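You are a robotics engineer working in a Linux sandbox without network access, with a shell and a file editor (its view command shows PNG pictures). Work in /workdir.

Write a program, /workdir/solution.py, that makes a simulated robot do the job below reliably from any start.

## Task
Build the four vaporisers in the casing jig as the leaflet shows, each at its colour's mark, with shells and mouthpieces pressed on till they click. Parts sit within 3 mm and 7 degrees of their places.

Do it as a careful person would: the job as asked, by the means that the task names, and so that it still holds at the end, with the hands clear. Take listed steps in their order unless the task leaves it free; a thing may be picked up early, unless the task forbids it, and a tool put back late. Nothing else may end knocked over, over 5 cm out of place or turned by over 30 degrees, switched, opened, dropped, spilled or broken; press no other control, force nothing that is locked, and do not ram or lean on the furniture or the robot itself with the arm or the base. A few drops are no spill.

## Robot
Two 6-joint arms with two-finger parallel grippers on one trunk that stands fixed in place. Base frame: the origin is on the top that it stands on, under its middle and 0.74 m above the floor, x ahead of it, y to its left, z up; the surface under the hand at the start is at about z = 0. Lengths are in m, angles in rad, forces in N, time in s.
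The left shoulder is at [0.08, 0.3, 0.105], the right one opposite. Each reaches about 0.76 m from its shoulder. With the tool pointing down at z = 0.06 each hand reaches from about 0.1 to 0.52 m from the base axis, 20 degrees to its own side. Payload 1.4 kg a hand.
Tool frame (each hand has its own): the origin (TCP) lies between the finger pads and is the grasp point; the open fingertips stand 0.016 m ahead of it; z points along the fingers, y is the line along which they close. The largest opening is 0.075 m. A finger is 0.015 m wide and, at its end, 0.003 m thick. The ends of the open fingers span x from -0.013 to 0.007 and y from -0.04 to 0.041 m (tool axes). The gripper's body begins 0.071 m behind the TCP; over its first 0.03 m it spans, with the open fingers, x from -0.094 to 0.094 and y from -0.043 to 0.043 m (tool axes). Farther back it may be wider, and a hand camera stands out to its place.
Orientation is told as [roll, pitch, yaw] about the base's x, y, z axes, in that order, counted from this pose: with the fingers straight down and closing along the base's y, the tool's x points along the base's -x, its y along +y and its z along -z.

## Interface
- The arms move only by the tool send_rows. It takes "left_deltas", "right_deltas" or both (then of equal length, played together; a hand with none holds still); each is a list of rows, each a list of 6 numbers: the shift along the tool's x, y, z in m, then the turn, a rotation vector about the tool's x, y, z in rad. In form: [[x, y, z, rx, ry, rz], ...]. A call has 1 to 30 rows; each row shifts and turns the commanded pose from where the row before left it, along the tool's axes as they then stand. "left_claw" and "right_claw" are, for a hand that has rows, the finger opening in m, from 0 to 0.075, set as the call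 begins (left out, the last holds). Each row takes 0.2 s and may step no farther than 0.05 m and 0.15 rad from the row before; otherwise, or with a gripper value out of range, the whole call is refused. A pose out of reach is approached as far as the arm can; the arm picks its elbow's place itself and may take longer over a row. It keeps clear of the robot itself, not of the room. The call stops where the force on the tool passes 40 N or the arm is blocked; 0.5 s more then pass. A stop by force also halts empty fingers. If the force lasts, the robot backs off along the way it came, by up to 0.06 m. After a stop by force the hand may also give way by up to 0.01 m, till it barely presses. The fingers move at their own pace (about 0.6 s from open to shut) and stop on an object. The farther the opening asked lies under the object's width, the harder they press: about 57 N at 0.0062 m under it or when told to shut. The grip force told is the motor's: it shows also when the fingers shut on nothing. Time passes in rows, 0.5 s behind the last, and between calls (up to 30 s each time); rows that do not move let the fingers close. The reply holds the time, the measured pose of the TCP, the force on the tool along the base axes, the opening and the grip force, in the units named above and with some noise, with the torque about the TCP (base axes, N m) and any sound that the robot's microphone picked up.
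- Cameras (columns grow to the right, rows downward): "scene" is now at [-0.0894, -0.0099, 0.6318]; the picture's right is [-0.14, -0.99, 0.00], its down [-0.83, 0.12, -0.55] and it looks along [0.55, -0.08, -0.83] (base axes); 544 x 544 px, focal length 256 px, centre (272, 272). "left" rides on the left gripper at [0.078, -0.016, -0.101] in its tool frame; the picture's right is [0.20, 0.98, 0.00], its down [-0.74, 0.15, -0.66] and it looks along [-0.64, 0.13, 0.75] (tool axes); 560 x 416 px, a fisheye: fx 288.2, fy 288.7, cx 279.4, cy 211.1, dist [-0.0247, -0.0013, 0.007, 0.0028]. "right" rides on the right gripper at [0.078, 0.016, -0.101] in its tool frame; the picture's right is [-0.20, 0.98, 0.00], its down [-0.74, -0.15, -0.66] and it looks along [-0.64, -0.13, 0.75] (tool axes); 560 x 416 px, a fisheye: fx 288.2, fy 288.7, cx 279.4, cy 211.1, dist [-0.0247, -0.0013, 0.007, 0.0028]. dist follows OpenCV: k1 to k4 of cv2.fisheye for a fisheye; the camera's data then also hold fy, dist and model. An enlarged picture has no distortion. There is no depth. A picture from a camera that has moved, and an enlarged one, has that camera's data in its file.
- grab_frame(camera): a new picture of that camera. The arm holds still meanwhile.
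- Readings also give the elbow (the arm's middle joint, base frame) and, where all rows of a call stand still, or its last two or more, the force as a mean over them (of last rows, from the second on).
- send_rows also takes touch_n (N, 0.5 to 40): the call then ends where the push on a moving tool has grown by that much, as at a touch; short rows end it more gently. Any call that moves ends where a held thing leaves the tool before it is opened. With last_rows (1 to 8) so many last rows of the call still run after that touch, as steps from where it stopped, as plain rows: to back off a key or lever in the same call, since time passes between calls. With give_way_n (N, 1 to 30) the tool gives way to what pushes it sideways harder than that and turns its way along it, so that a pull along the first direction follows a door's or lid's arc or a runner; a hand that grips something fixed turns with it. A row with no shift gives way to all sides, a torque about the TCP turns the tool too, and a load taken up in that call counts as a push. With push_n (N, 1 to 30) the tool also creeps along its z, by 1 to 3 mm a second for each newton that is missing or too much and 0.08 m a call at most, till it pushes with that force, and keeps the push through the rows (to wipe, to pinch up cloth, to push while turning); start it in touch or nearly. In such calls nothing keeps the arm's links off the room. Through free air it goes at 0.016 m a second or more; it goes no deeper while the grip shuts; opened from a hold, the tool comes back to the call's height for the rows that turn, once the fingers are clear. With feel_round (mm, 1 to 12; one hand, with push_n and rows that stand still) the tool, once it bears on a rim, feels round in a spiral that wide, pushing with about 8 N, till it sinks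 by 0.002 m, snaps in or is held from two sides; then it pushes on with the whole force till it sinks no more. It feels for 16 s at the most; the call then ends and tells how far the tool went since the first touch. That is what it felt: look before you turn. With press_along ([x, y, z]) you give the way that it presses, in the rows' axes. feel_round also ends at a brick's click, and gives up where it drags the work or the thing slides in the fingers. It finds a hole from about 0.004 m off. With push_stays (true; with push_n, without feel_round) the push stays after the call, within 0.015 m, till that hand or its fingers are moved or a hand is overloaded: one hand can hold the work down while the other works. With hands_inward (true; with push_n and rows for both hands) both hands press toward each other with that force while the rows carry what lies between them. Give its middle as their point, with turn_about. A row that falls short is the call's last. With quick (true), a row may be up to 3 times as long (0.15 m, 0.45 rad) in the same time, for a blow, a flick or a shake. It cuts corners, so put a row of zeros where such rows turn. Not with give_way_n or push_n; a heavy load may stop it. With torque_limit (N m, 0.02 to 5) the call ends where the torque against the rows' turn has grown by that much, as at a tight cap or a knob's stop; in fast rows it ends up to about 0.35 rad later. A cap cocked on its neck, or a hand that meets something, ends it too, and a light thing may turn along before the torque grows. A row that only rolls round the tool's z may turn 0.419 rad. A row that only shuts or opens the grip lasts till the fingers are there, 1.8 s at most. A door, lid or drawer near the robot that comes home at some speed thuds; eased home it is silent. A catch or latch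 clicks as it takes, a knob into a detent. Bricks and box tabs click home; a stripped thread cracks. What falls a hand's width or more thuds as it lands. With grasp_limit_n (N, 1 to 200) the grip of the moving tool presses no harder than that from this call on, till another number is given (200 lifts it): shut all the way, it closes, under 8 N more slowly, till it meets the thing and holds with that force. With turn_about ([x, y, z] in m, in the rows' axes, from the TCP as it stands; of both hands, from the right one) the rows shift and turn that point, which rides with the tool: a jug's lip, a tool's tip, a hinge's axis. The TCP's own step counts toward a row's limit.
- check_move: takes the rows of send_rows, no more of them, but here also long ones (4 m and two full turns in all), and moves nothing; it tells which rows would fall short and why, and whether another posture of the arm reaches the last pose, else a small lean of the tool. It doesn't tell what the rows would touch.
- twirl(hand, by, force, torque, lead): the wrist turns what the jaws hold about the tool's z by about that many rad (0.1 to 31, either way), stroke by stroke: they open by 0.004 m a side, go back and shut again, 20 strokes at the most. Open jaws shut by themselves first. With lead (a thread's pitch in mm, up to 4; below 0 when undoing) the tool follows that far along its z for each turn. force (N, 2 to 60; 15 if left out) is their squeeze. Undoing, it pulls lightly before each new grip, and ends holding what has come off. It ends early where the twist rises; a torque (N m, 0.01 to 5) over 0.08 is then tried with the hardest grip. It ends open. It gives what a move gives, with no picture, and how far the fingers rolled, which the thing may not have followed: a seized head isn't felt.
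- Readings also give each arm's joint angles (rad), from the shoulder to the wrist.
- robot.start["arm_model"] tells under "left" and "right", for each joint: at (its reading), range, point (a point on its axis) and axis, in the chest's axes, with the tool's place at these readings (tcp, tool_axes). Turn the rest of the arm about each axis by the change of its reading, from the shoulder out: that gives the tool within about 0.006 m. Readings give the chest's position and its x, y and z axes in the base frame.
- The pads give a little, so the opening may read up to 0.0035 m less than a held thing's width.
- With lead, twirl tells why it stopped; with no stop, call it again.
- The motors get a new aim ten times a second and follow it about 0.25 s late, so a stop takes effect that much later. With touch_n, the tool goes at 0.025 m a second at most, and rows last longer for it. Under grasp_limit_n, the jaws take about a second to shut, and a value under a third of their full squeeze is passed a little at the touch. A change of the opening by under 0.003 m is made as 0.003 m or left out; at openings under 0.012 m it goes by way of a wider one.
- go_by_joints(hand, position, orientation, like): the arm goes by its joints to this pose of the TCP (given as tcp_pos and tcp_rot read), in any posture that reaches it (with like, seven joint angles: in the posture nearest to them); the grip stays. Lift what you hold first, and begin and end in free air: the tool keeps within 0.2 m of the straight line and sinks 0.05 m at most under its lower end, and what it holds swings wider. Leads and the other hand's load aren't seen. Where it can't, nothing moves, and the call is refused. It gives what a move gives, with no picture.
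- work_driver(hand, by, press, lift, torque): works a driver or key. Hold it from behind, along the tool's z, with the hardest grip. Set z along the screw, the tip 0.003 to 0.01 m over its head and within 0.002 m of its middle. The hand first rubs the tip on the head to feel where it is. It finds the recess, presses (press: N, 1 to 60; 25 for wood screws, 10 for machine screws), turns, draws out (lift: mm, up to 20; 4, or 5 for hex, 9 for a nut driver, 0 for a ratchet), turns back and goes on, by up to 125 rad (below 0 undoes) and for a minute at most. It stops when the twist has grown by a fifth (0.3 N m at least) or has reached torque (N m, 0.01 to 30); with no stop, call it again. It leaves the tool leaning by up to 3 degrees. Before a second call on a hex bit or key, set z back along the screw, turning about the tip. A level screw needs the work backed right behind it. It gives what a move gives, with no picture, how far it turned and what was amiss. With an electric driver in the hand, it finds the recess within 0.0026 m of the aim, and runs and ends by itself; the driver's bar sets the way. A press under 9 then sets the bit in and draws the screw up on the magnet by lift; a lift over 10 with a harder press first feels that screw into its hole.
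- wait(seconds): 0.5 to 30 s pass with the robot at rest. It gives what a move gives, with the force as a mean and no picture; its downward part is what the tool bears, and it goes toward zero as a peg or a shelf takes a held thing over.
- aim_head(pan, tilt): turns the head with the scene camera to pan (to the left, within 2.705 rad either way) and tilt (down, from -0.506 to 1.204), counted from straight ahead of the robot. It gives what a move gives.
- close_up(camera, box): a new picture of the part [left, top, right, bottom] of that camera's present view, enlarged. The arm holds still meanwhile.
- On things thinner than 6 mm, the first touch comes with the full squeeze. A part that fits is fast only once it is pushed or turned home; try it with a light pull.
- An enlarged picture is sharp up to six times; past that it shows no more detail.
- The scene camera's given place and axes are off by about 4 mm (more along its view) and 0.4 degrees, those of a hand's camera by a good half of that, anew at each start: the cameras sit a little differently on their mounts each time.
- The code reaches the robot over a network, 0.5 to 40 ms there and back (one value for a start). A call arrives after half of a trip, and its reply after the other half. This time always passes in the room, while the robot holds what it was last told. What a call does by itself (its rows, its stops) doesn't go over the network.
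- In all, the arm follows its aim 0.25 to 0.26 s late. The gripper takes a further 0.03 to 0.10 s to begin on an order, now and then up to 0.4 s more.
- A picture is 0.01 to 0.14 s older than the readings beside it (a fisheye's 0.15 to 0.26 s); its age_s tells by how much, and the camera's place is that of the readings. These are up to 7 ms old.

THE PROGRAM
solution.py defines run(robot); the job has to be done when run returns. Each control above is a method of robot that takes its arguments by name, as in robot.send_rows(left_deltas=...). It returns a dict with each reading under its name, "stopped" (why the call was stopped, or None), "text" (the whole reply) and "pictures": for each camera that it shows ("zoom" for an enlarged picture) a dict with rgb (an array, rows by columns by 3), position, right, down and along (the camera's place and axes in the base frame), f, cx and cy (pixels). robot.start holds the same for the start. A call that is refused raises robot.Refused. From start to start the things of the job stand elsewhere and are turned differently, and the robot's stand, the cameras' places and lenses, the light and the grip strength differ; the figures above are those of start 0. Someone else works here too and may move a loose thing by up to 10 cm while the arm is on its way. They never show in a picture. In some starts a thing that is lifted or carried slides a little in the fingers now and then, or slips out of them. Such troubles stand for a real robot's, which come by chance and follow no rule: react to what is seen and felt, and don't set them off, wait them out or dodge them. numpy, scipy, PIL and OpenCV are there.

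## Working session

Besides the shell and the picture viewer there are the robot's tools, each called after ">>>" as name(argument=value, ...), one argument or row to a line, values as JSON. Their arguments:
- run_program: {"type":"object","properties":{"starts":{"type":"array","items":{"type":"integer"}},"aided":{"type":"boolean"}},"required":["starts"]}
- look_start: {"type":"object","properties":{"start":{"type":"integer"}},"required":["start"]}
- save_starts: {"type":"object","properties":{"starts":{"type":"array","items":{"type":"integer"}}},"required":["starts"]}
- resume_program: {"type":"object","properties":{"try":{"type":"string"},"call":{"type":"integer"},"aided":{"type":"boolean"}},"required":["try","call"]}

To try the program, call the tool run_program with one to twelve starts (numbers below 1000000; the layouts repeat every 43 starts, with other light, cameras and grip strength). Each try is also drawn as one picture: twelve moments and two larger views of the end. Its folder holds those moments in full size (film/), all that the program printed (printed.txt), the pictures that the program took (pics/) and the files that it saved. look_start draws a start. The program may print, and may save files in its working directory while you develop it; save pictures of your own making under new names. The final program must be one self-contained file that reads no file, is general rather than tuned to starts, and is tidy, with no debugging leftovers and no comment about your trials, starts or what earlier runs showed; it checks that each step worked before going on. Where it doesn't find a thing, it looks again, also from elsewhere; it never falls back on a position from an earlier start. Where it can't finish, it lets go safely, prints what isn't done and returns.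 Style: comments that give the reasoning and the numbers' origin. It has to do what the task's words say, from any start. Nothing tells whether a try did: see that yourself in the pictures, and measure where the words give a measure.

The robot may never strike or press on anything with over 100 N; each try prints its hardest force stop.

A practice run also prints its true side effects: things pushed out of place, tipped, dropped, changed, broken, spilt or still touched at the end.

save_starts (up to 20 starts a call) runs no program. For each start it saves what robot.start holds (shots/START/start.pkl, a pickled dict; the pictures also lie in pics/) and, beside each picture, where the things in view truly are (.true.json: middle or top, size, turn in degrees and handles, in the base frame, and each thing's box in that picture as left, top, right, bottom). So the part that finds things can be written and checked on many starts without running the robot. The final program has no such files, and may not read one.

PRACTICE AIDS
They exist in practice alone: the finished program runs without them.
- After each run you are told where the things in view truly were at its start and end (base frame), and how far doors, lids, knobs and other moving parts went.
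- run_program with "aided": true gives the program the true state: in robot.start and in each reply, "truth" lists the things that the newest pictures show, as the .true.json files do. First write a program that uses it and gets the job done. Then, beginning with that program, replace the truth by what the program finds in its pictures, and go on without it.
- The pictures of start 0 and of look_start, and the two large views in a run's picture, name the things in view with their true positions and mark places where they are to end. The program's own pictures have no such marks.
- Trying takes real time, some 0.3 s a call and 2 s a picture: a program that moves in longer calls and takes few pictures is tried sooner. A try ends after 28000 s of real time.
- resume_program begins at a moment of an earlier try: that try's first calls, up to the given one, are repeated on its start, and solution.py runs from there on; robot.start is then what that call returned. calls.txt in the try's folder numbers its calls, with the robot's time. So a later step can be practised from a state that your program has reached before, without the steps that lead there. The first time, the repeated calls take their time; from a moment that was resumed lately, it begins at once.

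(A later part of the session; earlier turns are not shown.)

>>> run_program(
  starts=[2,10,11,0],
  aided=true,
)

```text
start 2: the program ran to its end; ended at 229 s after 214 calls; force stops 0; side effects: end blue is still touched; picture: runs/014_start2/film.png
truly, at the start (base frame, m): red end cap middle [0.435, 0.343, 0.009], turned -72.0 degrees; padded core middle [0.222, 0.175, 0.04], turned -59.0 degrees; top seal middle [0.357, 0.058, 0.007], turned 40.0 degrees; yellow end cap middle [0.174, 0.008, 0.009], turned -172.0 degrees; padded core middle [0.368, -0.003, 0.04], turned -170.0 degrees; top seal middle [0.401, -0.339, 0.007], turned 2.0 degrees; blue end cap middle [0.354, 0.126, 0.009], turned 145.0 degrees; padded core middle [0.435, 0.224, 0.04], turned -36.0 degrees; top seal middle [0.112, -0.008, 0.007], turned -121.0 degrees; purple end cap middle [0.206, 0.089, 0.009], turned 119.0 degrees; padded core middle [0.263, 0.085, 0.046], turned 105.0 degrees; top seal middle [0.15, -0.272, 0.007], turned -105.0 degrees; red shell middle [0.476, 0.147, 0.037], turned -116.0 degrees; red mouthpiece middle [0.413, -0.15, 0.01], turned 117.0 degrees; yellow shell middle [0.185, 0.252, 0.012], turned -143.0 degrees; yellow mouthpiece middle [0.322, -0.195, 0.01], turned -74.0 degrees
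truly, at the end (base frame, m): padded core middle [0.222, 0.175, 0.04], turned -59.0 degrees; top seal middle [0.357, 0.058, 0.007], turned 40.0 degrees; yellow end cap middle [0.174, 0.008, 0.009], turned -172.0 degrees; padded core middle [0.368, -0.003, 0.04], turned -170.0 degrees; top seal middle [0.401, -0.339, 0.007], turned 2.0 degrees; blue end cap middle [0.302, 0.011, 0.021], turned 90.0 degrees; padded core middle [0.435, 0.224, 0.04], turned -36.0 degrees; top seal middle [0.112, -0.008, 0.007], turned -121.0 degrees; purple end cap middle [0.206, 0.089, 0.009], turned 119.0 degrees; padded core middle [0.263, 0.085, 0.046], turned 105.0 degrees; top seal middle [0.15, -0.272, 0.007], turned -105.0 degrees; red shell middle [0.476, 0.147, 0.037], turned -116.0 degrees; red mouthpiece middle [0.413, -0.15, 0.01], turned 117.0 degrees; yellow shell middle [0.185, 0.252, 0.012], turned -143.0 degrees; yellow mouthpiece middle [0.322, -0.195, 0.01], turned -74.0 degrees; blue shell middle [0.35, 0.217, 0.012], turned -87.0 degrees
the blue end cap does not go in

start 10: the program ran to its end; ended at 508 s after 441 calls; force stops 0; side effects: none; picture: runs/014_start10/film.png
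truly, at the start (base frame, m): red end cap middle [0.093, 0.033, 0.009], turned 63.0 degrees; padded core middle [0.368, 0.142, 0.04], turned -96.0 degrees; top seal middle [0.157, -0.03, 0.007], turned 164.0 degrees; yellow end cap middle [0.138, 0.107, 0.009], turned 52.0 degrees; padded core middle [0.072, 0.156, 0.04], turned 133.0 degrees; top seal middle [0.432, -0.149, 0.007], turned 89.0 degrees; blue end cap middle [0.224, 0.202, 0.009], turned 77.0 degrees; padded core middle [0.267, -0.021, 0.046], turned 150.0 degrees; top seal middle [0.199, 0.019, 0.007], turned -73.0 degrees; purple end cap middle [0.49, 0.37, 0.009], turned 21.0 degrees; padded core middle [0.351, 0.042, 0.015], turned 89.0 degrees; top seal middle [0.227, 0.108, 0.007], turned -22.0 degrees; red shell middle [0.477, 0.215, 0.012], turned 164.0 degrees; red mouthpiece middle [0.346, -0.136, 0.01], turned -158.0 degrees; yellow shell middle [0.308, 0.344, 0.012], turned -40.0 degrees; yellow mouthpiece middle [0.484, -0.162, 0.01], turned 100.0 degrees
truly, at the end (base frame, m): red end cap middle [0.093, 0.033, 0.009], turned 63.0 degrees; padded core middle [0.303, -0.054, 0.049], turned -90.0 degrees; top seal middle [0.309, 0.005, 0.017], turned -58.0 degrees; yellow end cap middle [0.138, 0.107, 0.009], turned 52.0 degrees; padded core middle [0.072, 0.156, 0.04], turned 133.0 degrees; top seal middle [0.432, -0.149, 0.007], turned 89.0 degrees; blue end cap middle [0.224, 0.202, 0.009], turned 77.0 degrees; padded core middle [0.267, -0.021, 0.046], turned 150.0 degrees; top seal middle [0.199, 0.019, 0.007], turned -73.0 degrees; purple end cap middle [0.303, -0.053, 0.015], turned -90.0 degrees; padded core middle [0.353, 0.047, 0.012], turned 81.0 degrees; top seal middle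 [0.227, 0.108, 0.007], turned -22.0 degrees; red shell middle [0.477, 0.215, 0.012], turned 164.0 degrees; red mouthpiece middle [0.346, -0.136, 0.01], turned -158.0 degrees; yellow shell middle [0.308, 0.344, 0.012], turned -40.0 degrees; yellow mouthpiece middle [0.484, -0.162, 0.01], turned 100.0 degrees

start 11: the program ran to its end; ended at 455 s after 396 calls; force stops 0; side effects: shell red is still touched; padded core does not stay where it was left; end red does not stay where it was left; picture: runs/014_start11/film.png
truly, at the start (base frame, m): red end cap middle [0.153, 0.065, 0.009], turned -164.0 degrees; padded core middle [0.31, 0.252, 0.04], turned -91.0 degrees; top seal middle [0.097, 0.062, 0.007], turned 79.0 degrees; yellow end cap middle [0.432, -0.008, 0.009], turned 30.0 degrees; padded core middle [0.378, -0.279, 0.04], turned -88.0 degrees; top seal middle [0.286, -0.407, 0.007], turned -67.0 degrees; blue end cap middle [0.001, 0.212, 0.009], turned -103.0 degrees; padded core middle [0.104, -0.149, 0.04], turned -117.0 degrees; top seal middle [0.133, 0.002, 0.007], turned -163.0 degrees; purple end cap middle [0.182, -0.085, 0.009], turned 51.0 degrees; padded core middle [0.18, -0.233, 0.04], turned 6.0 degrees; top seal middle [0.114, -0.05, 0.007], turned 136.0 degrees; red shell middle [0.395, 0.18, 0.012], turned -26.0 degrees; red mouthpiece middle [0.435, -0.221, 0.01], turned 114.0 degrees; yellow shell middle [0.199, 0.195, 0.012], turned -5.0 degrees; yellow mouthpiece middle [0.327, -0.211, 0.01], turned 55.0 degrees
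truly, at the end (base frame, m): red end cap middle [0.404, 0.305, 0.432], turned -179.0 degrees; padded core middle [0.372, 0.304, 0.446], turned 1.0 degrees; top seal middle [0.097, 0.062, 0.007], turned 79.0 degrees; yellow end cap middle [0.432, -0.008, 0.009], turned 30.0 degrees; padded core middle [0.378, -0.279, 0.04], turned -88.0 degrees; top seal middle [0.286, -0.407, 0.007], turned -67.0 degrees; blue end cap middle [0.001, 0.212, 0.009], turned -103.0 degrees; padded core middle [0.104, -0.149, 0.04], turned -117.0 degrees; top seal middle [0.339, 0.303, 0.462], turned -177.0 degrees; purple end cap middle [0.182, -0.085, 0.009], turned 51.0 degrees; padded core middle [0.18, -0.233, 0.04], turned 6.0 degrees; top seal middle [0.114, -0.05, 0.007], turned 136.0 degrees; red shell middle [0.37, 0.304, 0.448], turned -179.0 degrees; red mouthpiece middle [0.18, -0.506, 0.01], turned 159.0 degrees; yellow shell middle [0.199, 0.195, 0.012], turned -5.0 degrees; yellow mouthpiece middle [0.327, -0.211, 0.01], turned 55.0 degrees
the right arm stopped on its way: stopped in row 17 (right hand): the held thing left the tool; the commanded pose is now the measured one

start 0: the program ran to its end; ended at 425 s after 361 calls; force stops 0; side effects: none; picture: runs/014_start0/film.png
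truly, at the start (base frame, m): red end cap middle [0.228, 0.257, 0.009], turned -19.0 degrees; padded core middle [0.332, 0.035, 0.028], turned -4.0 degrees; top seal middle [0.137, 0.041, 0.007], turned 33.0 degrees; yellow end cap middle [0.429, 0.241, 0.009], turned -80.0 degrees; padded core middle [0.496, -0.335, 0.04], turned 162.0 degrees; top seal middle [0.155, -0.162, 0.007], turned -119.0 degrees; blue end cap middle [0.142, -0.107, 0.009], turned -76.0 degrees; top seal middle [0.435, -0.059, 0.007], turned 117.0 degrees; purple end cap middle [0.085, -0.011, 0.009], turned 29.0 degrees; padded core middle [0.072, -0.095, 0.04], turned -180.0 degrees; top seal middle [0.153, -0.255, 0.007], turned 76.0 degrees; red shell middle [0.366, 0.114, 0.012], turned -145.0 degrees; red mouthpiece middle [0.375, -0.23, 0.01], turned 26.0 degrees; yellow shell middle [0.195, 0.197, 0.037], turned -115.0 degrees; yellow mouthpiece middle [0.33, -0.293, 0.01], turned -97.0 degrees; blue shell middle [0.195, 0.12, 0.012], turned -9.0 degrees
truly, at the end (base frame, m): red end cap middle [0.228, 0.257, 0.009], turned -19.0 degrees; padded core middle [0.332, 0.035, 0.028], turned -4.0 degrees; top seal middle [0.137, 0.041, 0.007], turned 33.0 degrees; yellow end cap middle [0.253, -0.029, 0.015], turned -90.0 degrees; padded core middle [0.253, -0.029, 0.049], turned -91.0 degrees; top seal middle [0.333, -0.004, 0.008], turned -10.0 degrees; blue end cap middle [0.142, -0.107, 0.009], turned -76.0 degrees; padded core middle [0.163, -0.359, 0.04], turned -82.0 degrees; top seal middle [0.435, -0.059, 0.007], turned 117.0 degrees; purple end cap middle [0.085, -0.011, 0.009], turned 29.0 degrees; padded core middle [0.072, -0.095, 0.04], turned -180.0 degrees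; top seal middle [0.153, -0.255, 0.007], turned 76.0 degrees; red shell middle [0.366, 0.114, 0.012], turned -145.0 degrees; red mouthpiece middle [0.375, -0.23, 0.01], turned 26.0 degrees; yellow shell middle [0.253, -0.029, 0.053], turned -91.0 degrees; yellow mouthpiece middle [0.341, -0.431, 0.01], turned -1.0 degrees
the yellow mouthpiece is not where it was
```

```bash
cd /workdir && grep -v "found\|calibrate\|surprise.*left\|fingers" runs/014_start2/dev.txt | cut -c1-200 | head -70
```

```text
   7   16 jig support 0.9172041595016661
   7   16 rack 0.9231666930558611 (0.8 -0.0 -0.2)mm (-0.0 -0.0 0.1)deg
   7   16 leaflet 0.9523809523809523 (4.0 0.3 0.1)mm (-0.0 -0.0 -0.0)deg
   7   16 lid 0.9665551839464883 (0.9 1.9 0.1)mm (0.0 -0.0 -0.1)deg
   7   59    #3 scene; missing []
  51  104 left (5.2 -0.2 0.2)mm (0.1 -0.4 0.0)deg [ 0.07 -0.46  0.13 -0.12 -1.56 -1.25  0.03  0.06  0.44  0.77] (0.7 -1.0 -2.1)mm (-0.0 0.2 0.2)deg
  82  145 right (20.1 0.0 0.4)mm (-0.2 -0.5 -0.2)deg [-0.54  0.06  0.65  2.95 -1.73  1.94  0.05  0.05  0.27  0.88] (-2.5 2.2 -1.8)mm (-0.0 -0.1 -0.1)deg
  82  148 MOVE blue end cap left cost 0.4 width 24 height 7 lean 0 final
  93  158    #18 blue end cap sup 0.86 n 249
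  93  158    sharp [0.69] surprise 2.6 (2.5 0.1 -1.7)mm (0.2 -0.6 -4.5)deg
  96  160    closing (0.1 -0.1 -0.8)mm (0.0 -0.1 -0.0)deg [ 2.  -2.5  1.9]
  97  161    width 22.7 24.0 58.7 [ 0.51 -0.75  0.41]
  98  164    in hand (-1.2 0.4 -1.8)mm (-0.3 -0.7 0.2)deg
  98  165    #19 held sup 0.86 n 220
 102  170    CK 49 hover blue end cap
 102  172    jig (0.0 -0.6 0.9)mm (0.0 0.0 -0.1)deg sd (0.0 0.1 0.2)mm (0.1 0.2 0.1)deg
 102  172    in hand (0.5 0.0 -0.1)mm (-0.4 4.9 -0.2)deg
 102  172    #20 aim sup 1.00 n 290 sup 0.71 n 221
 103  176    jig (0.3 0.1 0.3)mm (-0.0 0.0 0.1)deg sd (0.0 0.1 0.2)mm (0.1 0.2 0.1)deg
 103  176    in hand (0.6 -0.0 -1.0)mm (-0.8 0.5 -0.4)deg
 103  176    #21 aim sup 1.00 n 272 sup 0.78 n 223
 107  180    settled (-0.8 -0.0 0.8)mm (-0.0 0.1 0.2)deg [ 2.3 -1.8  0.3]
 108  182       sink 3.0 (-1.2 -0.2 -2.2)mm (0.0 -0.0 0.2)deg [ 1.4 -1.7  5.9]
 108  182    entry True -0.2 (-0.2 1.2 -0.2)mm (-0.0 -0.0 0.2)deg [ 1.4 -1.7  5.9]
 109  186    jig (0.1 -0.4 0.7)mm (-0.0 0.0 0.0)deg sd (0.0 0.1 0.2)mm (0.1 0.2 0.1)deg
 109  186    in hand (0.3 -0.0 -0.3)mm (-0.1 0.1 0.1)deg
 109  186    #22 aim sup 0.99 n 289 sup 0.80 n 226
 111  188    settled (-0.1 0.3 2.2)mm (0.1 -0.0 -0.1)deg [ 0.5 -1.  -0.6]
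 112  190       sink 3.0 (0.2 -0.1 -1.6)mm (-0.1 -0.0 -0.1)deg [-0.8 -0.4 -0.3]
 113  191       sink 4.5 (0.1 0.0 -2.1)mm (-0.1 -0.0 -0.1)deg [ 1.  -1.7  5.8]
 113  191    entry True -0.1 (0.0 -0.1 -0.1)mm (-0.0 0.1 -0.1)deg [ 1.  -1.7  5.8]
 115  195    jig (-0.4 -0.6 0.2)mm (0.0 0.0 -0.1)deg sd (0.0 0.1 0.2)mm (0.1 0.2 0.1)deg
 115  195    in hand (-0.4 0.1 0.3)mm (-0.1 -0.2 0.0)deg
 115  195    #23 aim sup 1.00 n 283 sup 0.81 n 223
 117  197    settled (-0.1 -0.3 2.3)mm (0.1 0.1 0.1)deg [1.  0.7 0.3]
 118  199       sink 3.0 (-0.0 0.2 -1.9)mm (0.1 0.1 0.2)deg [ 1.  -1.7  3.2]
 119  200       sink 4.5 (-0.2 0.1 -2.2)mm (-0.1 -0.1 0.3)deg [ 1.4 -1.3  6.9]
 119  200    entry True -0.2 (0.0 0.2 -0.2)mm (-0.1 0.1 0.3)deg [ 1.4 -1.3  6.9]
 120  204    jig (-0.3 -0.2 0.2)mm (0.0 -0.0 -0.1)deg sd (0.0 0.1 0.2)mm (0.1 0.2 0.1)deg
 120  204    in hand (-0.1 0.0 0.1)mm (-0.1 -0.2 -0.0)deg
 120  204    #24 aim sup 0.99 n 278 sup 0.77 n 221
 121  205    settled (0.2 -0.1 2.6)mm (-0.1 -0.2 -0.0)deg [-0.9  0.9  0.3]
 122  207       sink 3.0 (-0.1 -0.4 -2.3)mm (0.0 -0.1 -0.0)deg [0.  0.7 1.2]
 123  208       sink 4.5 (0.0 -0.0 -2.5)mm (-0.1 -0.1 -0.1)deg [ 1.  -1.1  4.2]
 123  208    entry True -0.5 (-0.1 -0.1 -0.5)mm (-0.1 0.1 -0.1)deg [ 1.  -1.1  4.2]
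 125  212    jig (-0.1 -0.2 0.2)mm (0.0 0.0 -0.0)deg sd (0.0 0.1 0.2)mm (0.1 0.2 0.1)deg
 125  212    in hand (0.0 0.0 -0.0)mm (-0.0 0.0 -0.1)deg
 125  212    #25 aim sup 0.99 n 278 sup 0.80 n 221
 128  216    settled (-0.6 1.0 1.3)mm (-0.1 0.1 0.1)deg [ 0.9 -1.  -0.5]
 129  217       sink 3.0 (0.1 0.2 -2.4)mm (-0.1 0.1 0.1)deg [-0.1 -0.3  1.3]
 130  218       sink 4.5 (0.1 0.9 -3.4)mm (0.0 0.1 0.1)deg [ 0.9 -1.1  6.9]
 130  218    entry True -1.4 (0.9 -0.1 -1.4)mm (0.1 -0.0 0.1)deg [ 0.9 -1.1  6.9]
 132  222    jig (0.2 0.0 0.6)mm (0.1 -0.0 -0.0)deg sd (0.0 0.1 0.2)mm (0.1 0.2 0.1)deg
 132  222    in hand (-0.1 0.0 0.1)mm (-0.1 0.0 0.0)deg
 132  222    #26 aim sup 0.99 n 282 sup 0.76 n 221
 133  223    settled (-0.3 0.3 1.5)mm (0.1 0.1 -0.1)deg [ 1.  -0.8  0.2]
 134  225       sink 3.0 (-0.8 0.2 -3.4)mm (0.1 0.2 -0.1)deg [-1.   0.7  1.6]
 135  226       sink 4.5 (-0.8 0.3 -3.4)mm (0.1 0.1 -0.1)deg [ 0.6 -2.8  5.5]
 135  226    entry True -1.4 (0.3 0.9 -1.4)mm (0.1 -0.1 -0.1)deg [ 0.6 -2.8  5.5]
 136  230    jig (0.2 -0.1 0.4)mm (-0.0 -0.0 0.0)deg sd (0.0 0.1 0.1)mm (0.1 0.2 0.1)deg
 136  230    in hand (0.4 -0.0 -0.4)mm (0.0 0.1 -0.0)deg
 136  230    #27 aim sup 0.99 n 276 sup 0.77 n 223
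 139  234    settled (0.8 0.2 2.0)mm (-0.1 -0.1 0.2)deg [ 1.3 -0.7  0.5]
 141  235       sink 3.0 (-0.1 0.1 -2.5)mm (-0.1 -0.0 0.0)deg [ 0.9 -1.   1.1]
 142  237       sink 4.5 (0.1 0.3 -2.9)mm (-0.0 -0.0 0.1)deg [ 0.2 -0.1  4. ]
 142  237    entry True -0.9 (0.3 -0.2 -0.9)mm (-0.0 0.0 0.1)deg [ 0.2 -0.1  4. ]
 143  241    jig (0.3 0.3 -0.1)mm (-0.0 0.0 0.1)deg sd (0.0 0.1 0.2)mm (0.1 0.2 0.1)deg
 143  241    in hand (-0.4 0.2 0.5)mm (-0.5 -0.1 0.2)deg
 143  241    #28 aim sup 0.99 n 281 sup 0.77 n 221
 146  245    settled (-0.0 0.0 1.0)mm (-0.1 0.0 0.0)deg [ 1.3 -0.4 -0.5]
```

```bash
cd /workdir && for s in 10 11 0; do echo == $s; grep -E "MOVE|PROBE|entry|heard|built|rests|width|lowered|eased|TROUBLE|!" runs/014_start$s/dev.txt | grep -v "CK\|#" | cut -c1-190; done
```

```text
== 10
  90  159 MOVE purple end cap left cost 0.1 width 24 height 7 lean 6 final
 105  173    width 22.8 24.0 52.2 [-1.72 -0.17 -0.01]
 120  199    entry True -1.9 (-0.5 1.1 -1.9)mm (0.2 -0.2 0.3)deg [ 0.6 -2.7  4.7]
 129  213    entry False -2.4 (-0.4 0.2 -2.4)mm (0.1 -0.0 0.1)deg [-0.7  1.4  3. ]
 130  214    lowered True (-0.3 -0.4 3.0)mm (0.1 -0.1 0.0)deg [ 1.3 -2.2  7.1]
 131  215    eased (-1.0 0.6 4.4)mm (0.1 -0.1 0.1)deg [-1.  2.  0.]
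 133  219    built (0.0 0.1 0.1)mm (0.3 -0.1 -1.0)deg [('purple end cap', [0.303, -0.053, 0.015], 0, -91.0)]
 133  229 MOVE core left cost 0.0 width 18 height 57 lean 12 final
 149  241    width 17.5 18.4 52.3 [0.47 0.08 0.43]
 162  261    entry False -5.1 (0.1 -0.1 -5.1)mm (0.1 0.1 0.2)deg [ 1.  -0.5  0.2]
 162  261    PROBE core (0, 0) in
 171  274    entry False -6.6 (-0.2 -0.1 -6.6)mm (0.1 0.2 -0.0)deg [ 1.  -1.8 -0.5]
 171  274    PROBE core (1.2, 0) in
 181  289    entry False -5.9 (-0.8 -0.6 -5.9)mm (-0.2 0.1 -0.0)deg [ 0.5 -0.8  0.1]
 181  289    PROBE core (-1.2, 0) in
 189  301    entry True -0.9 (1.5 2.2 -0.9)mm (0.4 -0.4 0.3)deg [ 1.1 -2.1  5.2]
 189  301    PROBE core (0, 0.8) MET
 199  314    entry False -4.2 (-0.4 -0.9 -4.2)mm (0.2 0.1 -0.2)deg [0.4 0.1 0.2]
 199  314    PROBE core (0, -0.8) in
 209  329    entry False -4.4 (-0.3 -0.3 -4.4)mm (-0.0 -0.0 0.0)deg [ 1.  -1.   0.7]
 215  337    lowered True (-0.4 -0.8 -0.0)mm (0.1 -0.1 0.0)deg [ 0.9 -1.1  6.8]
 215  338    eased (0.0 -1.3 0.6)mm (0.1 -0.3 -0.1)deg [ 0. -1.  3.]
 218  342    built (-0.3 0.2 0.5)mm (0.4 -0.5 0.1)deg [('padded core', [0.303, -0.053, 0.049], 0, -89.0), ('padded core', [0.072, 0.156, 0.04], 0, 133.0)]
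 218  345 MOVE purple shell left cost 2.4 width 38 height 60 lean 42 via
 231  357    width 36.9 38.0 52.2 [-0.21 -0.41  0.06]
 248  383    rests (4.3 -2.2 -2.8)mm (0.3 -6.2 -2.2)deg []
 248  384 MOVE purple shell right cost 0.3 width 24 height 60 lean 12 final
 263  398    width 22.8 24.0 51.8 [-0.27 -0.38 -0.53]
 274  417    entry False -6.1 (-1.0 0.4 -6.1)mm (0.1 0.4 0.1)deg [0.4 0.4 0.3]
 274  417    PROBE shell (0, 0) in
 283  430    entry False -6.2 (2.3 -0.8 -6.2)mm (0.0 -0.2 0.1)deg [0.9 0.3 0.9]
 283  430    PROBE shell (2, 0) in
 293  443    entry False -5.0 (-3.4 -1.1 -5.0)mm (0.0 0.2 0.3)deg [0.3 1.2 0.7]
 293  443    PROBE shell (-2, 0) in
 302  454    entry False -5.3 (-1.7 1.3 -5.3)mm (0.2 0.3 0.0)deg [1.3 1.7 0.5]
 302  454    PROBE shell (0, 1.5) in
 312  468    entry False -4.5 (-0.5 -1.5 -4.5)mm (-0.1 -0.1 -0.1)deg [1.7 0.2 0.9]
 312  468    PROBE shell (0, -1.5) in
 322  481    entry False -6.2 (-1.3 1.5 -6.2)mm (0.3 0.1 -0.1)deg [0.1 0.1 0.1]
 331  494    lowered True (0.5 0.0 -2.6)mm (0.2 -0.3 0.2)deg [-1.6 -0.1  4.8]
 335  499    ! heard: snap
 336  500    eased (0.3 -0.1 -3.6)mm (0.1 -0.7 -0.1)deg [0. 2. 8.]
 338  503    built (-0.0 0.0 -1.7)mm (0.1 0.7 -1.1)deg []
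 338  508 MOVE top seal right cost 1.0 width 9 height 10 lean 6 final
 352  519    width 6.1000000000000005 9.4 24.5 [-0.32 -0.18  0.39]
 365  539    entry True -1.8 (-0.5 -1.4 -1.8)mm (0.1 -0.1 -0.2)deg [1.3 0.1 4.4]
 365  539    PROBE top seal (0, 0) MET
 373  550    entry True 0.7 (1.9 -1.4 0.7)mm (0.2 -0.4 0.2)deg [ 0.9  0.3 14.6]
 373  550    PROBE top seal (1, 0) MET
 381  565    entry True 1.5 (-3.9 3.2 1.5)mm (0.7 0.6 0.2)deg [-0.6  0.1 19.1]
 381  565    PROBE top seal (-1, 0) MET
 392  583    entry False -4.4 (-1.2 3.0 -4.4)mm (0.6 0.5 -0.3)deg [-1.   0.1  0.3]
 392  583    PROBE top seal (0, 1) in
 403  598    entry False -4.7 (0.1 -0.7 -4.7)mm (0.1 -0.1 -0.3)deg [0.1 0.2 0.4]
 403  598    PROBE top seal (0, -1) in
 412  612    entry False -4.5 (0.2 -0.6 -4.5)mm (0.0 -0.1 -0.1)deg [0.3 0.5 0.2]
 415  617    lowered False (-0.0 -0.5 -3.6)mm (-0.0 -0.1 -0.2)deg [-2.  -0.2  0.9]
 416  618    eased (-0.0 -0.8 -4.0)mm (-0.5 0.1 -0.3)deg [-2.  1. -1.]
 417  619    ! heard: thud
 419  622    built (0.4 3.1 -0.1)mm (0.1 -0.6 -0.9)deg [('top seal', [0.309, 0.005, 0.017], 98, -58.0), ('top seal', [0.432, -0.149, 0.007], 0, 89.0)]
 419  623 MOVE purple mouthpiece right cost 0.1 width 10 height 26 lean 12 final
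 429  632    width 9.5 10.4 51.8 [-0.24 -0.15  6.91]
 443  653    entry False -4.3 (0.6 0.1 -4.3)mm (0.1 0.3 -0.2)deg [-0.1 -0.1 -0.8]
 443  653    PROBE mouthpiece (0, 0) in
 453  665    entry False -4.5 (2.3 0.9 -4.5)mm (0.1 0.3 -0.2)deg [ 0.8  0.8 -0.3]
 453  665    PROBE mouthpiece (1.5, 0) in
 463  679    entry False -6.2 (0.1 0.6 -6.2)mm (-0.0 0.3 -0.3)deg [ 0.3  1.  -0.3]
 463  679    PROBE mouthpiece (-1.5, 0) in
 473  693    entry False -5.0 (0.2 1.2 -5.0)mm (0.0 -0.2 0.4)deg [-0.4  0.3  0.7]
 473  693    PROBE mouthpiece (0, 1.5) in
 483  705    entry False -5.1 (-0.9 -1.4 -5.1)mm (0.1 0.4 -0.4)deg [ 0.6 -0.5  0. ]
 483  705    PROBE mouthpiece (0, -1.5) in
 493  719    entry False -4.7 (0.2 0.0 -4.7)mm (-0.3 -0.3 0.1)deg [1.2 0.2 0.7]
 496  723    lowered True (-0.5 -0.7 -1.9)mm (-0.2 -0.2 0.0)deg [0.8 1.3 6.1]
 500  729    ! heard: snap
 501  730    eased (-0.2 -0.6 -3.3)mm (-0.5 0.0 -0.2)deg [-2. -1.  3.]
 504  734    built (-0.9 -0.3 -1.8)mm (-0.2 0.0 -1.6)deg []
== 11
  87  153 MOVE red end cap left cost -0.0 width 24 height 7 lean 0 final
 102  167    width 22.7 24.0 59.0 [ 0.44 -0.28  0.03]
 113  189    entry True -2.3 (0.5 -0.2 -2.3)mm (-0.0 -0.1 -0.1)deg [ 1.4 -0.9  6.7]
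 120  201    entry True -1.9 (0.7 -0.2 -1.9)mm (0.0 -0.2 -0.2)deg [-0.2  0.6  3.9]
 128  214    entry True -2.4 (1.1 -0.5 -2.4)mm (-0.2 0.0 -0.2)deg [ 1.  -1.8  6.2]
 134  225    entry True -3.4 (0.6 -0.7 -3.4)mm (0.1 -0.1 -0.0)deg [ 0.9 -2.9  9.1]
 134  225    lowered True (0.6 -0.7 2.5)mm (0.1 -0.1 -0.0)deg [ 0.9 -2.9  9.1]
 135  226    eased (0.7 -0.6 2.9)mm (0.1 -0.1 -0.0)deg [-0. -0.  2.]
 138  230    built (-0.4 -0.1 -0.0)mm (0.1 -0.6 0.4)deg [('red end cap', [0.253, 0.083, 0.015], 0, 90.0)]
 138  235 MOVE core left cost 0.0 width 18 height 57 lean 12 final
 149  245    width 17.5 18.4 58.8 [0.18 0.15 0.12]
 160  265    entry False -5.9 (-0.8 0.8 -5.9)mm (-0.1 0.1 0.1)deg [ 0.6 -0.5  0.4]
 160  265    PROBE core (0, 0) in
 168  278    entry False -4.7 (-0.2 0.9 -4.7)mm (0.3 0.3 0.3)deg [0.1 0.1 0.3]
 168  278    PROBE core (1.2, 0) in
 175  289    entry True -0.5 (-3.0 -0.8 -0.5)mm (-0.1 -0.0 0.1)deg [ 2.4 -1.1  6.4]
 175  289    PROBE core (-1.2, 0) MET
 185  303    entry False -4.8 (-0.4 0.1 -4.8)mm (-0.2 0.1 0.0)deg [ 0.  -0.6 -1.1]
 185  303    PROBE core (0, 0.8) in
 195  318    entry False -5.1 (-1.4 0.1 -5.1)mm (-0.0 0.1 0.0)deg [0.  0.6 1. ]
 195  318    PROBE core (0, -0.8) in
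 204  334    entry False -4.9 (-0.6 0.9 -4.9)mm (-0.1 -0.1 0.3)deg [-1.4  0.4  0. ]
 209  342    lowered True (-0.5 0.3 -0.6)mm (-0.2 0.1 0.1)deg [-0.3 -0.3  7.7]
 210  342    eased (-0.7 0.7 -0.3)mm (-0.3 0.1 0.1)deg [-0.  0. -1.]
 213  347    built (0.2 0.5 0.5)mm (0.5 -0.5 2.6)deg [('padded core', [0.253, 0.083, 0.049], 0, -87.0), ('padded core', [0.378, -0.279, 0.04], 0, -88.0)]
 213  350 MOVE red shell left cost 2.9 width 38 height 66 lean 54 via
 226  363    width 36.7 38.0 59.4 [-0.65  0.01  0.56]
 242  389    rests (-11.8 -12.2 -2.0)mm (1.8 1.7 -0.7)deg [('red shell', [0.408, 0.225, 0.037], 0, 150.0)]
 242  390 MOVE red shell left cost 0.5 width 24 height 60 lean 12 final
 251  400    width 22.7 24.0 58.5 [-0.94  0.51  1.39]
 262  420    entry False -5.6 (0.6 0.6 -5.6)mm (0.1 -0.1 0.3)deg [ 1.9 -1.6  1.1]
 262  420    PROBE shell (0, 0) in
 272  433    entry False -5.1 (1.6 -0.2 -5.1)mm (-0.2 -0.1 0.1)deg [-0.7 -0.4 -0.1]
 272  433    PROBE shell (2, 0) in
 282  447    entry False -4.4 (-1.4 -0.3 -4.4)mm (0.1 0.2 -0.2)deg [-0.1  0.5 -0.2]
 282  447    PROBE shell (-2, 0) in
 292  460    entry False -5.6 (0.3 1.9 -5.6)mm (0.1 -0.1 -0.1)deg [ 0.6 -0.8  1.2]
 292  460    PROBE shell (0, 1.5) in
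 302  473    entry False -4.4 (-1.3 -0.3 -4.4)mm (-0.2 0.1 0.0)deg [ 0.2 -0.2 -0.2]
 302  473    PROBE shell (0, -1.5) in
 309  484    entry False -6.6 (1.5 0.7 -6.6)mm (-0.0 -0.2 -0.1)deg [ 0.2 -0.9 -0.1]
 317  495    lowered True (-2.1 0.4 2.2)mm (0.0 0.3 0.1)deg [0.4 0.  4.2]
 322  504    ! heard: snap
 323  505    eased (-2.1 0.1 -2.8)mm (0.6 0.1 -0.2)deg [-0.  0.  5.]
 326  509    built (-0.0 0.2 -1.4)mm (-0.1 -0.6 0.1)deg [('red shell', [0.253, 0.083, 0.053], 0, 90.0)]
 326  513 MOVE top seal left cost 1.1 width 9 height 10 lean 12 final
 340  523    width 6.6 9.4 14.4 [-0.14  0.   -0.16]
 347  535    ! left hand out of reach, approached as far as the arm can: row 2 (row 2: joint 4 at its end (1 is at the shoulder); short by 0.003 m and 0.07 rad)
 348  538    ! left hand out of reach, approached as far as the arm can: row 1 (row 1: joint 4 at its end (1 is at the shoulder); short by 0.003 m and 0.07 rad)
 349  539    ! left hand out of reach, approached as far as the arm can: row 1 (row 1: joint 4 at its end (1 is at the shoulder); short by 0.003 m and 0.07 rad)
 350  539    ! left hand out of reach, approached as far as the arm can: row 1 (row 1: joint 4 at its end (1 is at the shoulder); short by 0.003 m and 0.07 rad)
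 350  540    ! left hand out of reach, approached as far as the arm can: row 1 (row 1: joint 4 at its end (1 is at the shoulder); short by 0.005 m and 0.087 rad)
 354  544    entry False -5.7 (-4.3 -1.4 -5.7)mm (-0.6 -10.4 -1.2)deg [ 0.3 -1.3 -0.3]
 354  544    PROBE top seal (0, 0) in
 357  547    ! left hand out of reach, approached as far as the arm can: row 1 (row 1: joint 4 at its end (1 is at the shoulder); short by 0.006 m and 0.07 rad)
 358  550    ! left hand out of reach, approached as far as the arm can: row 1 (row 1: joint 4 at its end (1 is at the shoulder); short by 0.004 m and 0.07 rad)
 359  551    ! left hand out of reach, approached as far as the arm can: row 1 (row 1: joint 4 at its end (1 is at the shoulder); short by 0.004 m and 0.07 rad)
 360  552    ! left hand out of reach, approached as far as the arm can: row 1 (row 1: joint 4 at its end (1 is at the shoulder); short by 0.004 m and 0.07 rad)
 360  553    ! left hand out of reach, approached as far as the arm can: row 1 (row 1: joint 4 at its end (1 is at the shoulder); short by 0.004 m and 0.07 rad)
 363  556    entry True 0.9 (-6.8 -2.0 0.9)mm (0.1 -11.3 -2.8)deg [ 0.1 -0.8  5.6]
 363  556    PROBE top seal (1, 0) MET
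 366  560    ! left hand out of reach, approached as far as the arm can: row 1 (row 1: joint 4 at its end (1 is at the shoulder); short by 0.004 m and 0.052 rad)
 372  571    entry True 2.8 (-6.1 -0.7 2.8)mm (0.5 1.0 -0.0)deg [ 0.9 -1.3 23. ]
 372  571    PROBE top seal (-1, 0) MET
 381  590    entry True -1.6 (-1.8 0.7 -1.6)mm (-0.0 0.3 -0.1)deg [ 1.5 -0.7  6.1]
 381  590    PROBE top seal (0, 1) MET
 388  603    entry True -3.0 (-0.8 -0.5 -3.0)mm (0.0 -0.0 0.5)deg [ 0.6 -0.2  5.9]
 388  603    PROBE top seal (0, -1) MET
 395  617    entry True 1.6 (0.3 -0.0 1.6)mm (-0.0 0.2 -0.2)deg [-0.6  1.2 13.1]
 400  627    entry True 1.3 (1.7 1.5 1.3)mm (0.6 -0.3 0.2)deg [-0.8  1.2  8.1]
 404  635    entry True 0.7 (1.5 0.8 0.7)mm (0.2 -0.6 -0.3)deg [0.4 0.  9.4]
 409  645    entry True 1.4 (1.3 1.0 1.4)mm (0.3 -0.4 0.2)deg [ 0.2 -0.8  5.6]
 413  654    entry True 0.5 (0.6 0.7 0.5)mm (-0.0 -0.4 0.0)deg [-0.1  0.4  5.8]
 420  666    entry False -4.7 (-0.5 0.3 -4.7)mm (-0.1 0.4 -0.0)deg [0.1 0.7 0.6]
 423  672    lowered True (-3.0 0.1 0.9)mm (0.1 0.6 0.0)deg [ 0.3  0.3 10.6]
 424  674    eased (-3.7 0.1 1.4)mm (0.3 0.7 0.1)deg [0. 0. 6.]
 431  684    built (-1.2 -0.6 -0.5)mm (0.0 -0.1 0.9)deg [('top seal', [0.097, 0.062, 0.007], 0, 79.0), ('top seal', [0.286, -0.407, 0.007], 0, -67.0)]
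 431  688 MOVE red mouthpiece right cost 7.2 width 38 height 9 lean 120 via
 447  714    width 36.7 38.0 58.8 [-1.18 -0.99  0.93]
 455  733    ! stopped in row 17 (right hand): the held thing left the tool; the commanded pose is now the measured one
 455  733 TROUBLE the right arm stopped on its way: stopped in row 17 (right hand): the held thing left the tool; the commanded pose is now the measured one
== 0
  90  159 MOVE yellow end cap left cost -0.0 width 24 height 7 lean 0 final
 104  173    width 22.599999999999998 24.0 56.9 [-1.15  0.6   0.68]
 117  196    entry True -2.5 (0.0 0.7 -2.5)mm (-0.4 0.4 0.0)deg [-0.1  0.4  4.7]
 117  196    lowered True (0.0 0.7 3.4)mm (-0.4 0.4 0.0)deg [-0.1  0.4  4.7]
 118  197    eased (0.0 0.5 4.2)mm (-0.5 0.7 -0.1)deg [ 2. -3.  1.]
 121  201    built (-0.2 -0.0 -1.0)mm (-0.2 -0.5 0.3)deg [('yellow end cap', [0.253, -0.029, 0.015], 0, -90.0)]
 121  208 MOVE core right cost 0.0 width 18 height 57 lean 12 final
 141  228    width 17.5 18.4 56.8 [2.18 0.24 0.82]
 156  254    entry False -4.4 (0.3 -0.7 -4.4)mm (-0.3 -0.0 0.1)deg [ 0.5 -0.1  0.1]
 156  254    PROBE core (0, 0) in
 165  267    entry False -4.8 (2.3 1.3 -4.8)mm (0.0 -0.3 -0.5)deg [0.1 0.3 1.2]
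 165  267    PROBE core (1.2, 0) in
 173  279    entry True -0.8 (-1.9 -0.3 -0.8)mm (-0.1 0.1 0.1)deg [-0.6 -0.4  6.6]
 173  279    PROBE core (-1.2, 0) MET
 179  290    entry True -0.7 (-1.1 1.6 -0.7)mm (0.1 0.1 -0.2)deg [0.9 0.3 5.2]
 179  290    PROBE core (0, 0.8) MET
 189  304    entry False -3.9 (-0.2 -0.7 -3.9)mm (0.2 0.0 -0.2)deg [-0.6  0.6  1.4]
 189  304    PROBE core (0, -0.8) in
 198  318    entry True -2.3 (1.3 -0.5 -2.3)mm (-0.2 -0.7 0.0)deg [1.1 2.4 7.2]
 206  332    entry False -6.8 (-0.9 -0.7 -6.8)mm (-0.4 0.2 -0.1)deg [1.1 1.2 0.3]
 211  339    lowered True (-0.1 0.3 -0.1)mm (-0.3 0.4 -0.2)deg [0.  1.4 7.1]
 212  340    eased (-0.3 0.0 0.0)mm (-0.6 0.6 -0.3)deg [ 0. -0.  4.]
 214  344    built (0.6 -0.6 0.7)mm (0.2 -0.4 -0.1)deg [('padded core', [0.332, 0.035, 0.028], 67, -4.0), ('padded core', [0.252, -0.028, 0.049], 0, -90.0)]
 214  346 MOVE yellow shell left cost 0.7 width 24 height 48 lean 12 final
 230  363    width 22.599999999999998 24.0 57.1 [-0.22  0.53 -0.12]
 242  384    entry False -4.8 (1.1 0.6 -4.8)mm (0.4 -0.2 -0.1)deg [ 0.7 -0.1  0.3]
 242  384    PROBE shell (0, 0) in
 251  397    entry False -2.8 (1.1 -0.6 -2.8)mm (-0.1 -0.0 0.0)deg [-1.3  1.  -0.6]
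 251  397    PROBE shell (2, 0) in
 261  411    entry False -4.7 (-1.7 1.1 -4.7)mm (0.1 -0.2 0.0)deg [ 1.3 -1.3  0.6]
 261  411    PROBE shell (-2, 0) in
 270  424    entry False -5.3 (0.5 1.3 -5.3)mm (0.2 -0.3 0.1)deg [ 0.  -0.9  0.7]
 270  424    PROBE shell (0, 1.5) in
 280  437    entry False -4.1 (-0.6 -0.7 -4.1)mm (-0.3 -0.0 -0.2)deg [-0.8  1.3 -0.5]
 280  437    PROBE shell (0, -1.5) in
 290  450    entry False -4.7 (-1.2 0.2 -4.7)mm (0.0 0.1 0.2)deg [-0.3  0.1  1.2]
 298  462    lowered True (0.1 0.1 -0.9)mm (-0.1 0.3 -0.3)deg [ 0.9 -2.2  4.7]
 303  468    ! heard: snap
 304  469    eased (-0.7 0.0 -1.7)mm (0.1 -0.0 -0.3)deg [-1.  1.  2.]
 307  473    built (-0.3 -0.4 -1.1)mm (-0.1 -0.4 0.3)deg [('yellow shell', [0.253, -0.029, 0.053], 0, -90.0)]
 307  479 MOVE top seal left cost 1.2 width 9 height 10 lean 12 final
 322  492    width 6.6 9.4 13.7 [-0.01  0.31  0.71]
 330  505    ! left hand out of reach, approached as far as the arm can: row 3 (row 3: joint 4 at its end (1 is at the shoulder); short by 0.003 m and 0.035 rad)
 330  506    ! left hand out of reach, approached as far as the arm can: row 1 (row 1: joint 4 at its end (1 is at the shoulder); short by 0.003 m and 0.052 rad)
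 331  507    ! left hand out of reach, approached as far as the arm can: row 1 (row 1: joint 4 at its end (1 is at the shoulder); short by 0.004 m and 0.052 rad)
 332  508    ! left hand out of reach, approached as far as the arm can: row 1 (row 1: joint 4 at its end (1 is at the shoulder); short by 0.004 m and 0.052 rad)
 336  513    entry False -9.9 (-6.5 2.4 -9.9)mm (-1.3 6.0 0.6)deg [ 1.1 -1.2  1.5]
 336  513    PROBE top seal (0, 0) in
 338  516    ! left hand out of reach, approached as far as the arm can: row 5 (row 5: joint 4 at its end (1 is at the shoulder); short by 0.004 m and 0.0 rad)
 338  517    ! left hand out of reach, approached as far as the arm can: row 1 (row 1: joint 4 at its end (1 is at the shoulder); short by 0.005 m and 0.052 rad)
 344  527    entry True 0.3 (3.8 3.6 0.3)mm (0.8 -0.4 0.3)deg [ 1.1  3.7 17.7]
 344  527    PROBE top seal (1, 0) MET
 352  544    entry True -0.5 (3.6 2.8 -0.5)mm (0.3 -0.9 0.0)deg [ 0.6  4.6 12.7]
 352  544    PROBE top seal (-1, 0) MET
 358  553    ! left hand out of reach, approached as far as the arm can: row 1 (row 1: joint 4 at its end (1 is at the shoulder); short by 0.004 m and 0.035 rad)
 359  554    ! left hand out of reach, approached as far as the arm can: row 1 (row 1: joint 4 at its end (1 is at the shoulder); short by 0.004 m and 0.017 rad)
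 362  558    entry False -7.6 (-1.0 1.6 -7.6)mm (-0.3 1.2 0.3)deg [-0.2 -0.5  1.1]
 362  558    PROBE top seal (0, 1) in
 364  561    ! left hand out of reach, approached as far as the arm can: row 4 (row 4: joint 4 at its end (1 is at the shoulder); short by 0.004 m and 0.0 rad)
 365  561    ! left hand out of reach, approached as far as the arm can: row 1 (row 1: joint 4 at its end (1 is at the shoulder); short by 0.005 m and 0.017 rad)
 366  565    ! left hand out of reach, approached as far as the arm can: row 1 (row 1: joint 4 at its end (1 is at the shoulder); short by 0.003 m and 0.017 rad)
 367  565    ! left hand out of reach, approached as far as the arm can: row 1 (row 1: joint 4 at its end (1 is at the shoulder); short by 0.004 m and 0.017 rad)
 368  566    ! left hand out of reach, approached as far as the arm can: row 1 (row 1: joint 4 at its end (1 is at the shoulder); short by 0.004 m and 0.035 rad)
 369  567    ! left hand out of reach, approached as far as the arm can: row 1 (row 1: joint 4 at its end (1 is at the shoulder); short by 0.004 m and 0.017 rad)
 373  572    entry False -7.6 (1.0 -0.4 -7.6)mm (-0.6 1.1 0.2)deg [-1.1  0.7 -0.9]
 373  572    PROBE top seal (0, -1) in
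 375  574    ! left hand out of reach, approached as far as the arm can: row 4 (row 4: joint 4 at its end (1 is at the shoulder); short by 0.005 m and 0.0 rad)
 376  575    ! left hand out of reach, approached as far as the arm can: row 1 (row 1: joint 4 at its end (1 is at the shoulder); short by 0.006 m and 0.017 rad)
 377  578    ! left hand out of reach, approached as far as the arm can: row 1 (row 1: joint 4 at its end (1 is at the shoulder); short by 0.004 m and 0.017 rad)
 379  580    ! left hand out of reach, approached as far as the arm can: row 1 (row 1: joint 4 at its end (1 is at the shoulder); short by 0.006 m and 0.017 rad)
 383  584    entry False -7.7 (1.5 2.4 -7.7)mm (-0.1 0.3 -0.3)deg [ 0.6 -1.6  0.1]
 385  588    lowered False (1.8 1.1 -3.9)mm (-0.1 0.3 -0.3)deg [ 1.2 -1.6  0.8]
 386  589    eased (1.8 0.5 -3.6)mm (-0.1 0.3 -0.2)deg [ 0. -1. -1.]
 388  591    ! left hand out of reach, approached as far as the arm can: row 3 (row 3: joint 4 at its end (1 is at the shoulder); short by 0.008 m and 0.0 rad)
 388  593    built (1.8 -0.5 -2.1)mm (0.2 -0.0 1.4)deg [('top seal', [0.137, 0.041, 0.007], 0, 33.0), ('top seal', [0.333, -0.004, 0.008], 116, -10.0)]
 388  597 MOVE yellow mouthpiece right cost 3.7 width 38 height 9 lean 60 via
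 405  612    width 36.7 38.0 56.7 [ 0.05 -0.14 -0.1 ]
 420  635    rests (-2.0 -6.9 0.6)mm (-0.4 -0.0 3.0)deg [('yellow mouthpiece', [0.341, -0.431, 0.01], 111, -1.0)]
 420  636 MOVE yellow mouthpiece right cost 0.1 width 10 height 26 lean 12 final
 425  641 TROUBLE the yellow mouthpiece is not where it was
```

```bash
cd /workdir && cat dev/fits.py && python3 dev/fits.py 014 2 18-23 -c 3 -s 520
```

```text
import sys,glob; sys.path.insert(0,'/workdir/dev')
from viz import sheet,cv2
# fits.py run start n1 n2 ... [-c cols] [-s size]
a=sys.argv[1:]; cols=4; size=400
if '-c' in a: i=a.index('-c'); cols=int(a[i+1]); del a[i:i+2]
if '-s' in a: i=a.index('-s'); size=int(a[i+1]); del a[i:i+2]
d=f'/workdir/runs/{int(a[0]):03d}_start{a[1]}'; ims=[]
for t in a[2:]:
    if ':' in t: s,t=t.split(':'); d=f'/workdir/runs/{int(a[0]):03d}_start{s}'
    lo,hi=(t.split('-')*2)[:2] if '-' not in t else t.split('-')
    ims+=[cv2.imread(f'{d}/fits/{k:03d}.jpg') for k in range(int(lo),int(hi)+1)]
sheet([i for i in ims if i is not None],cols,size=size)
```

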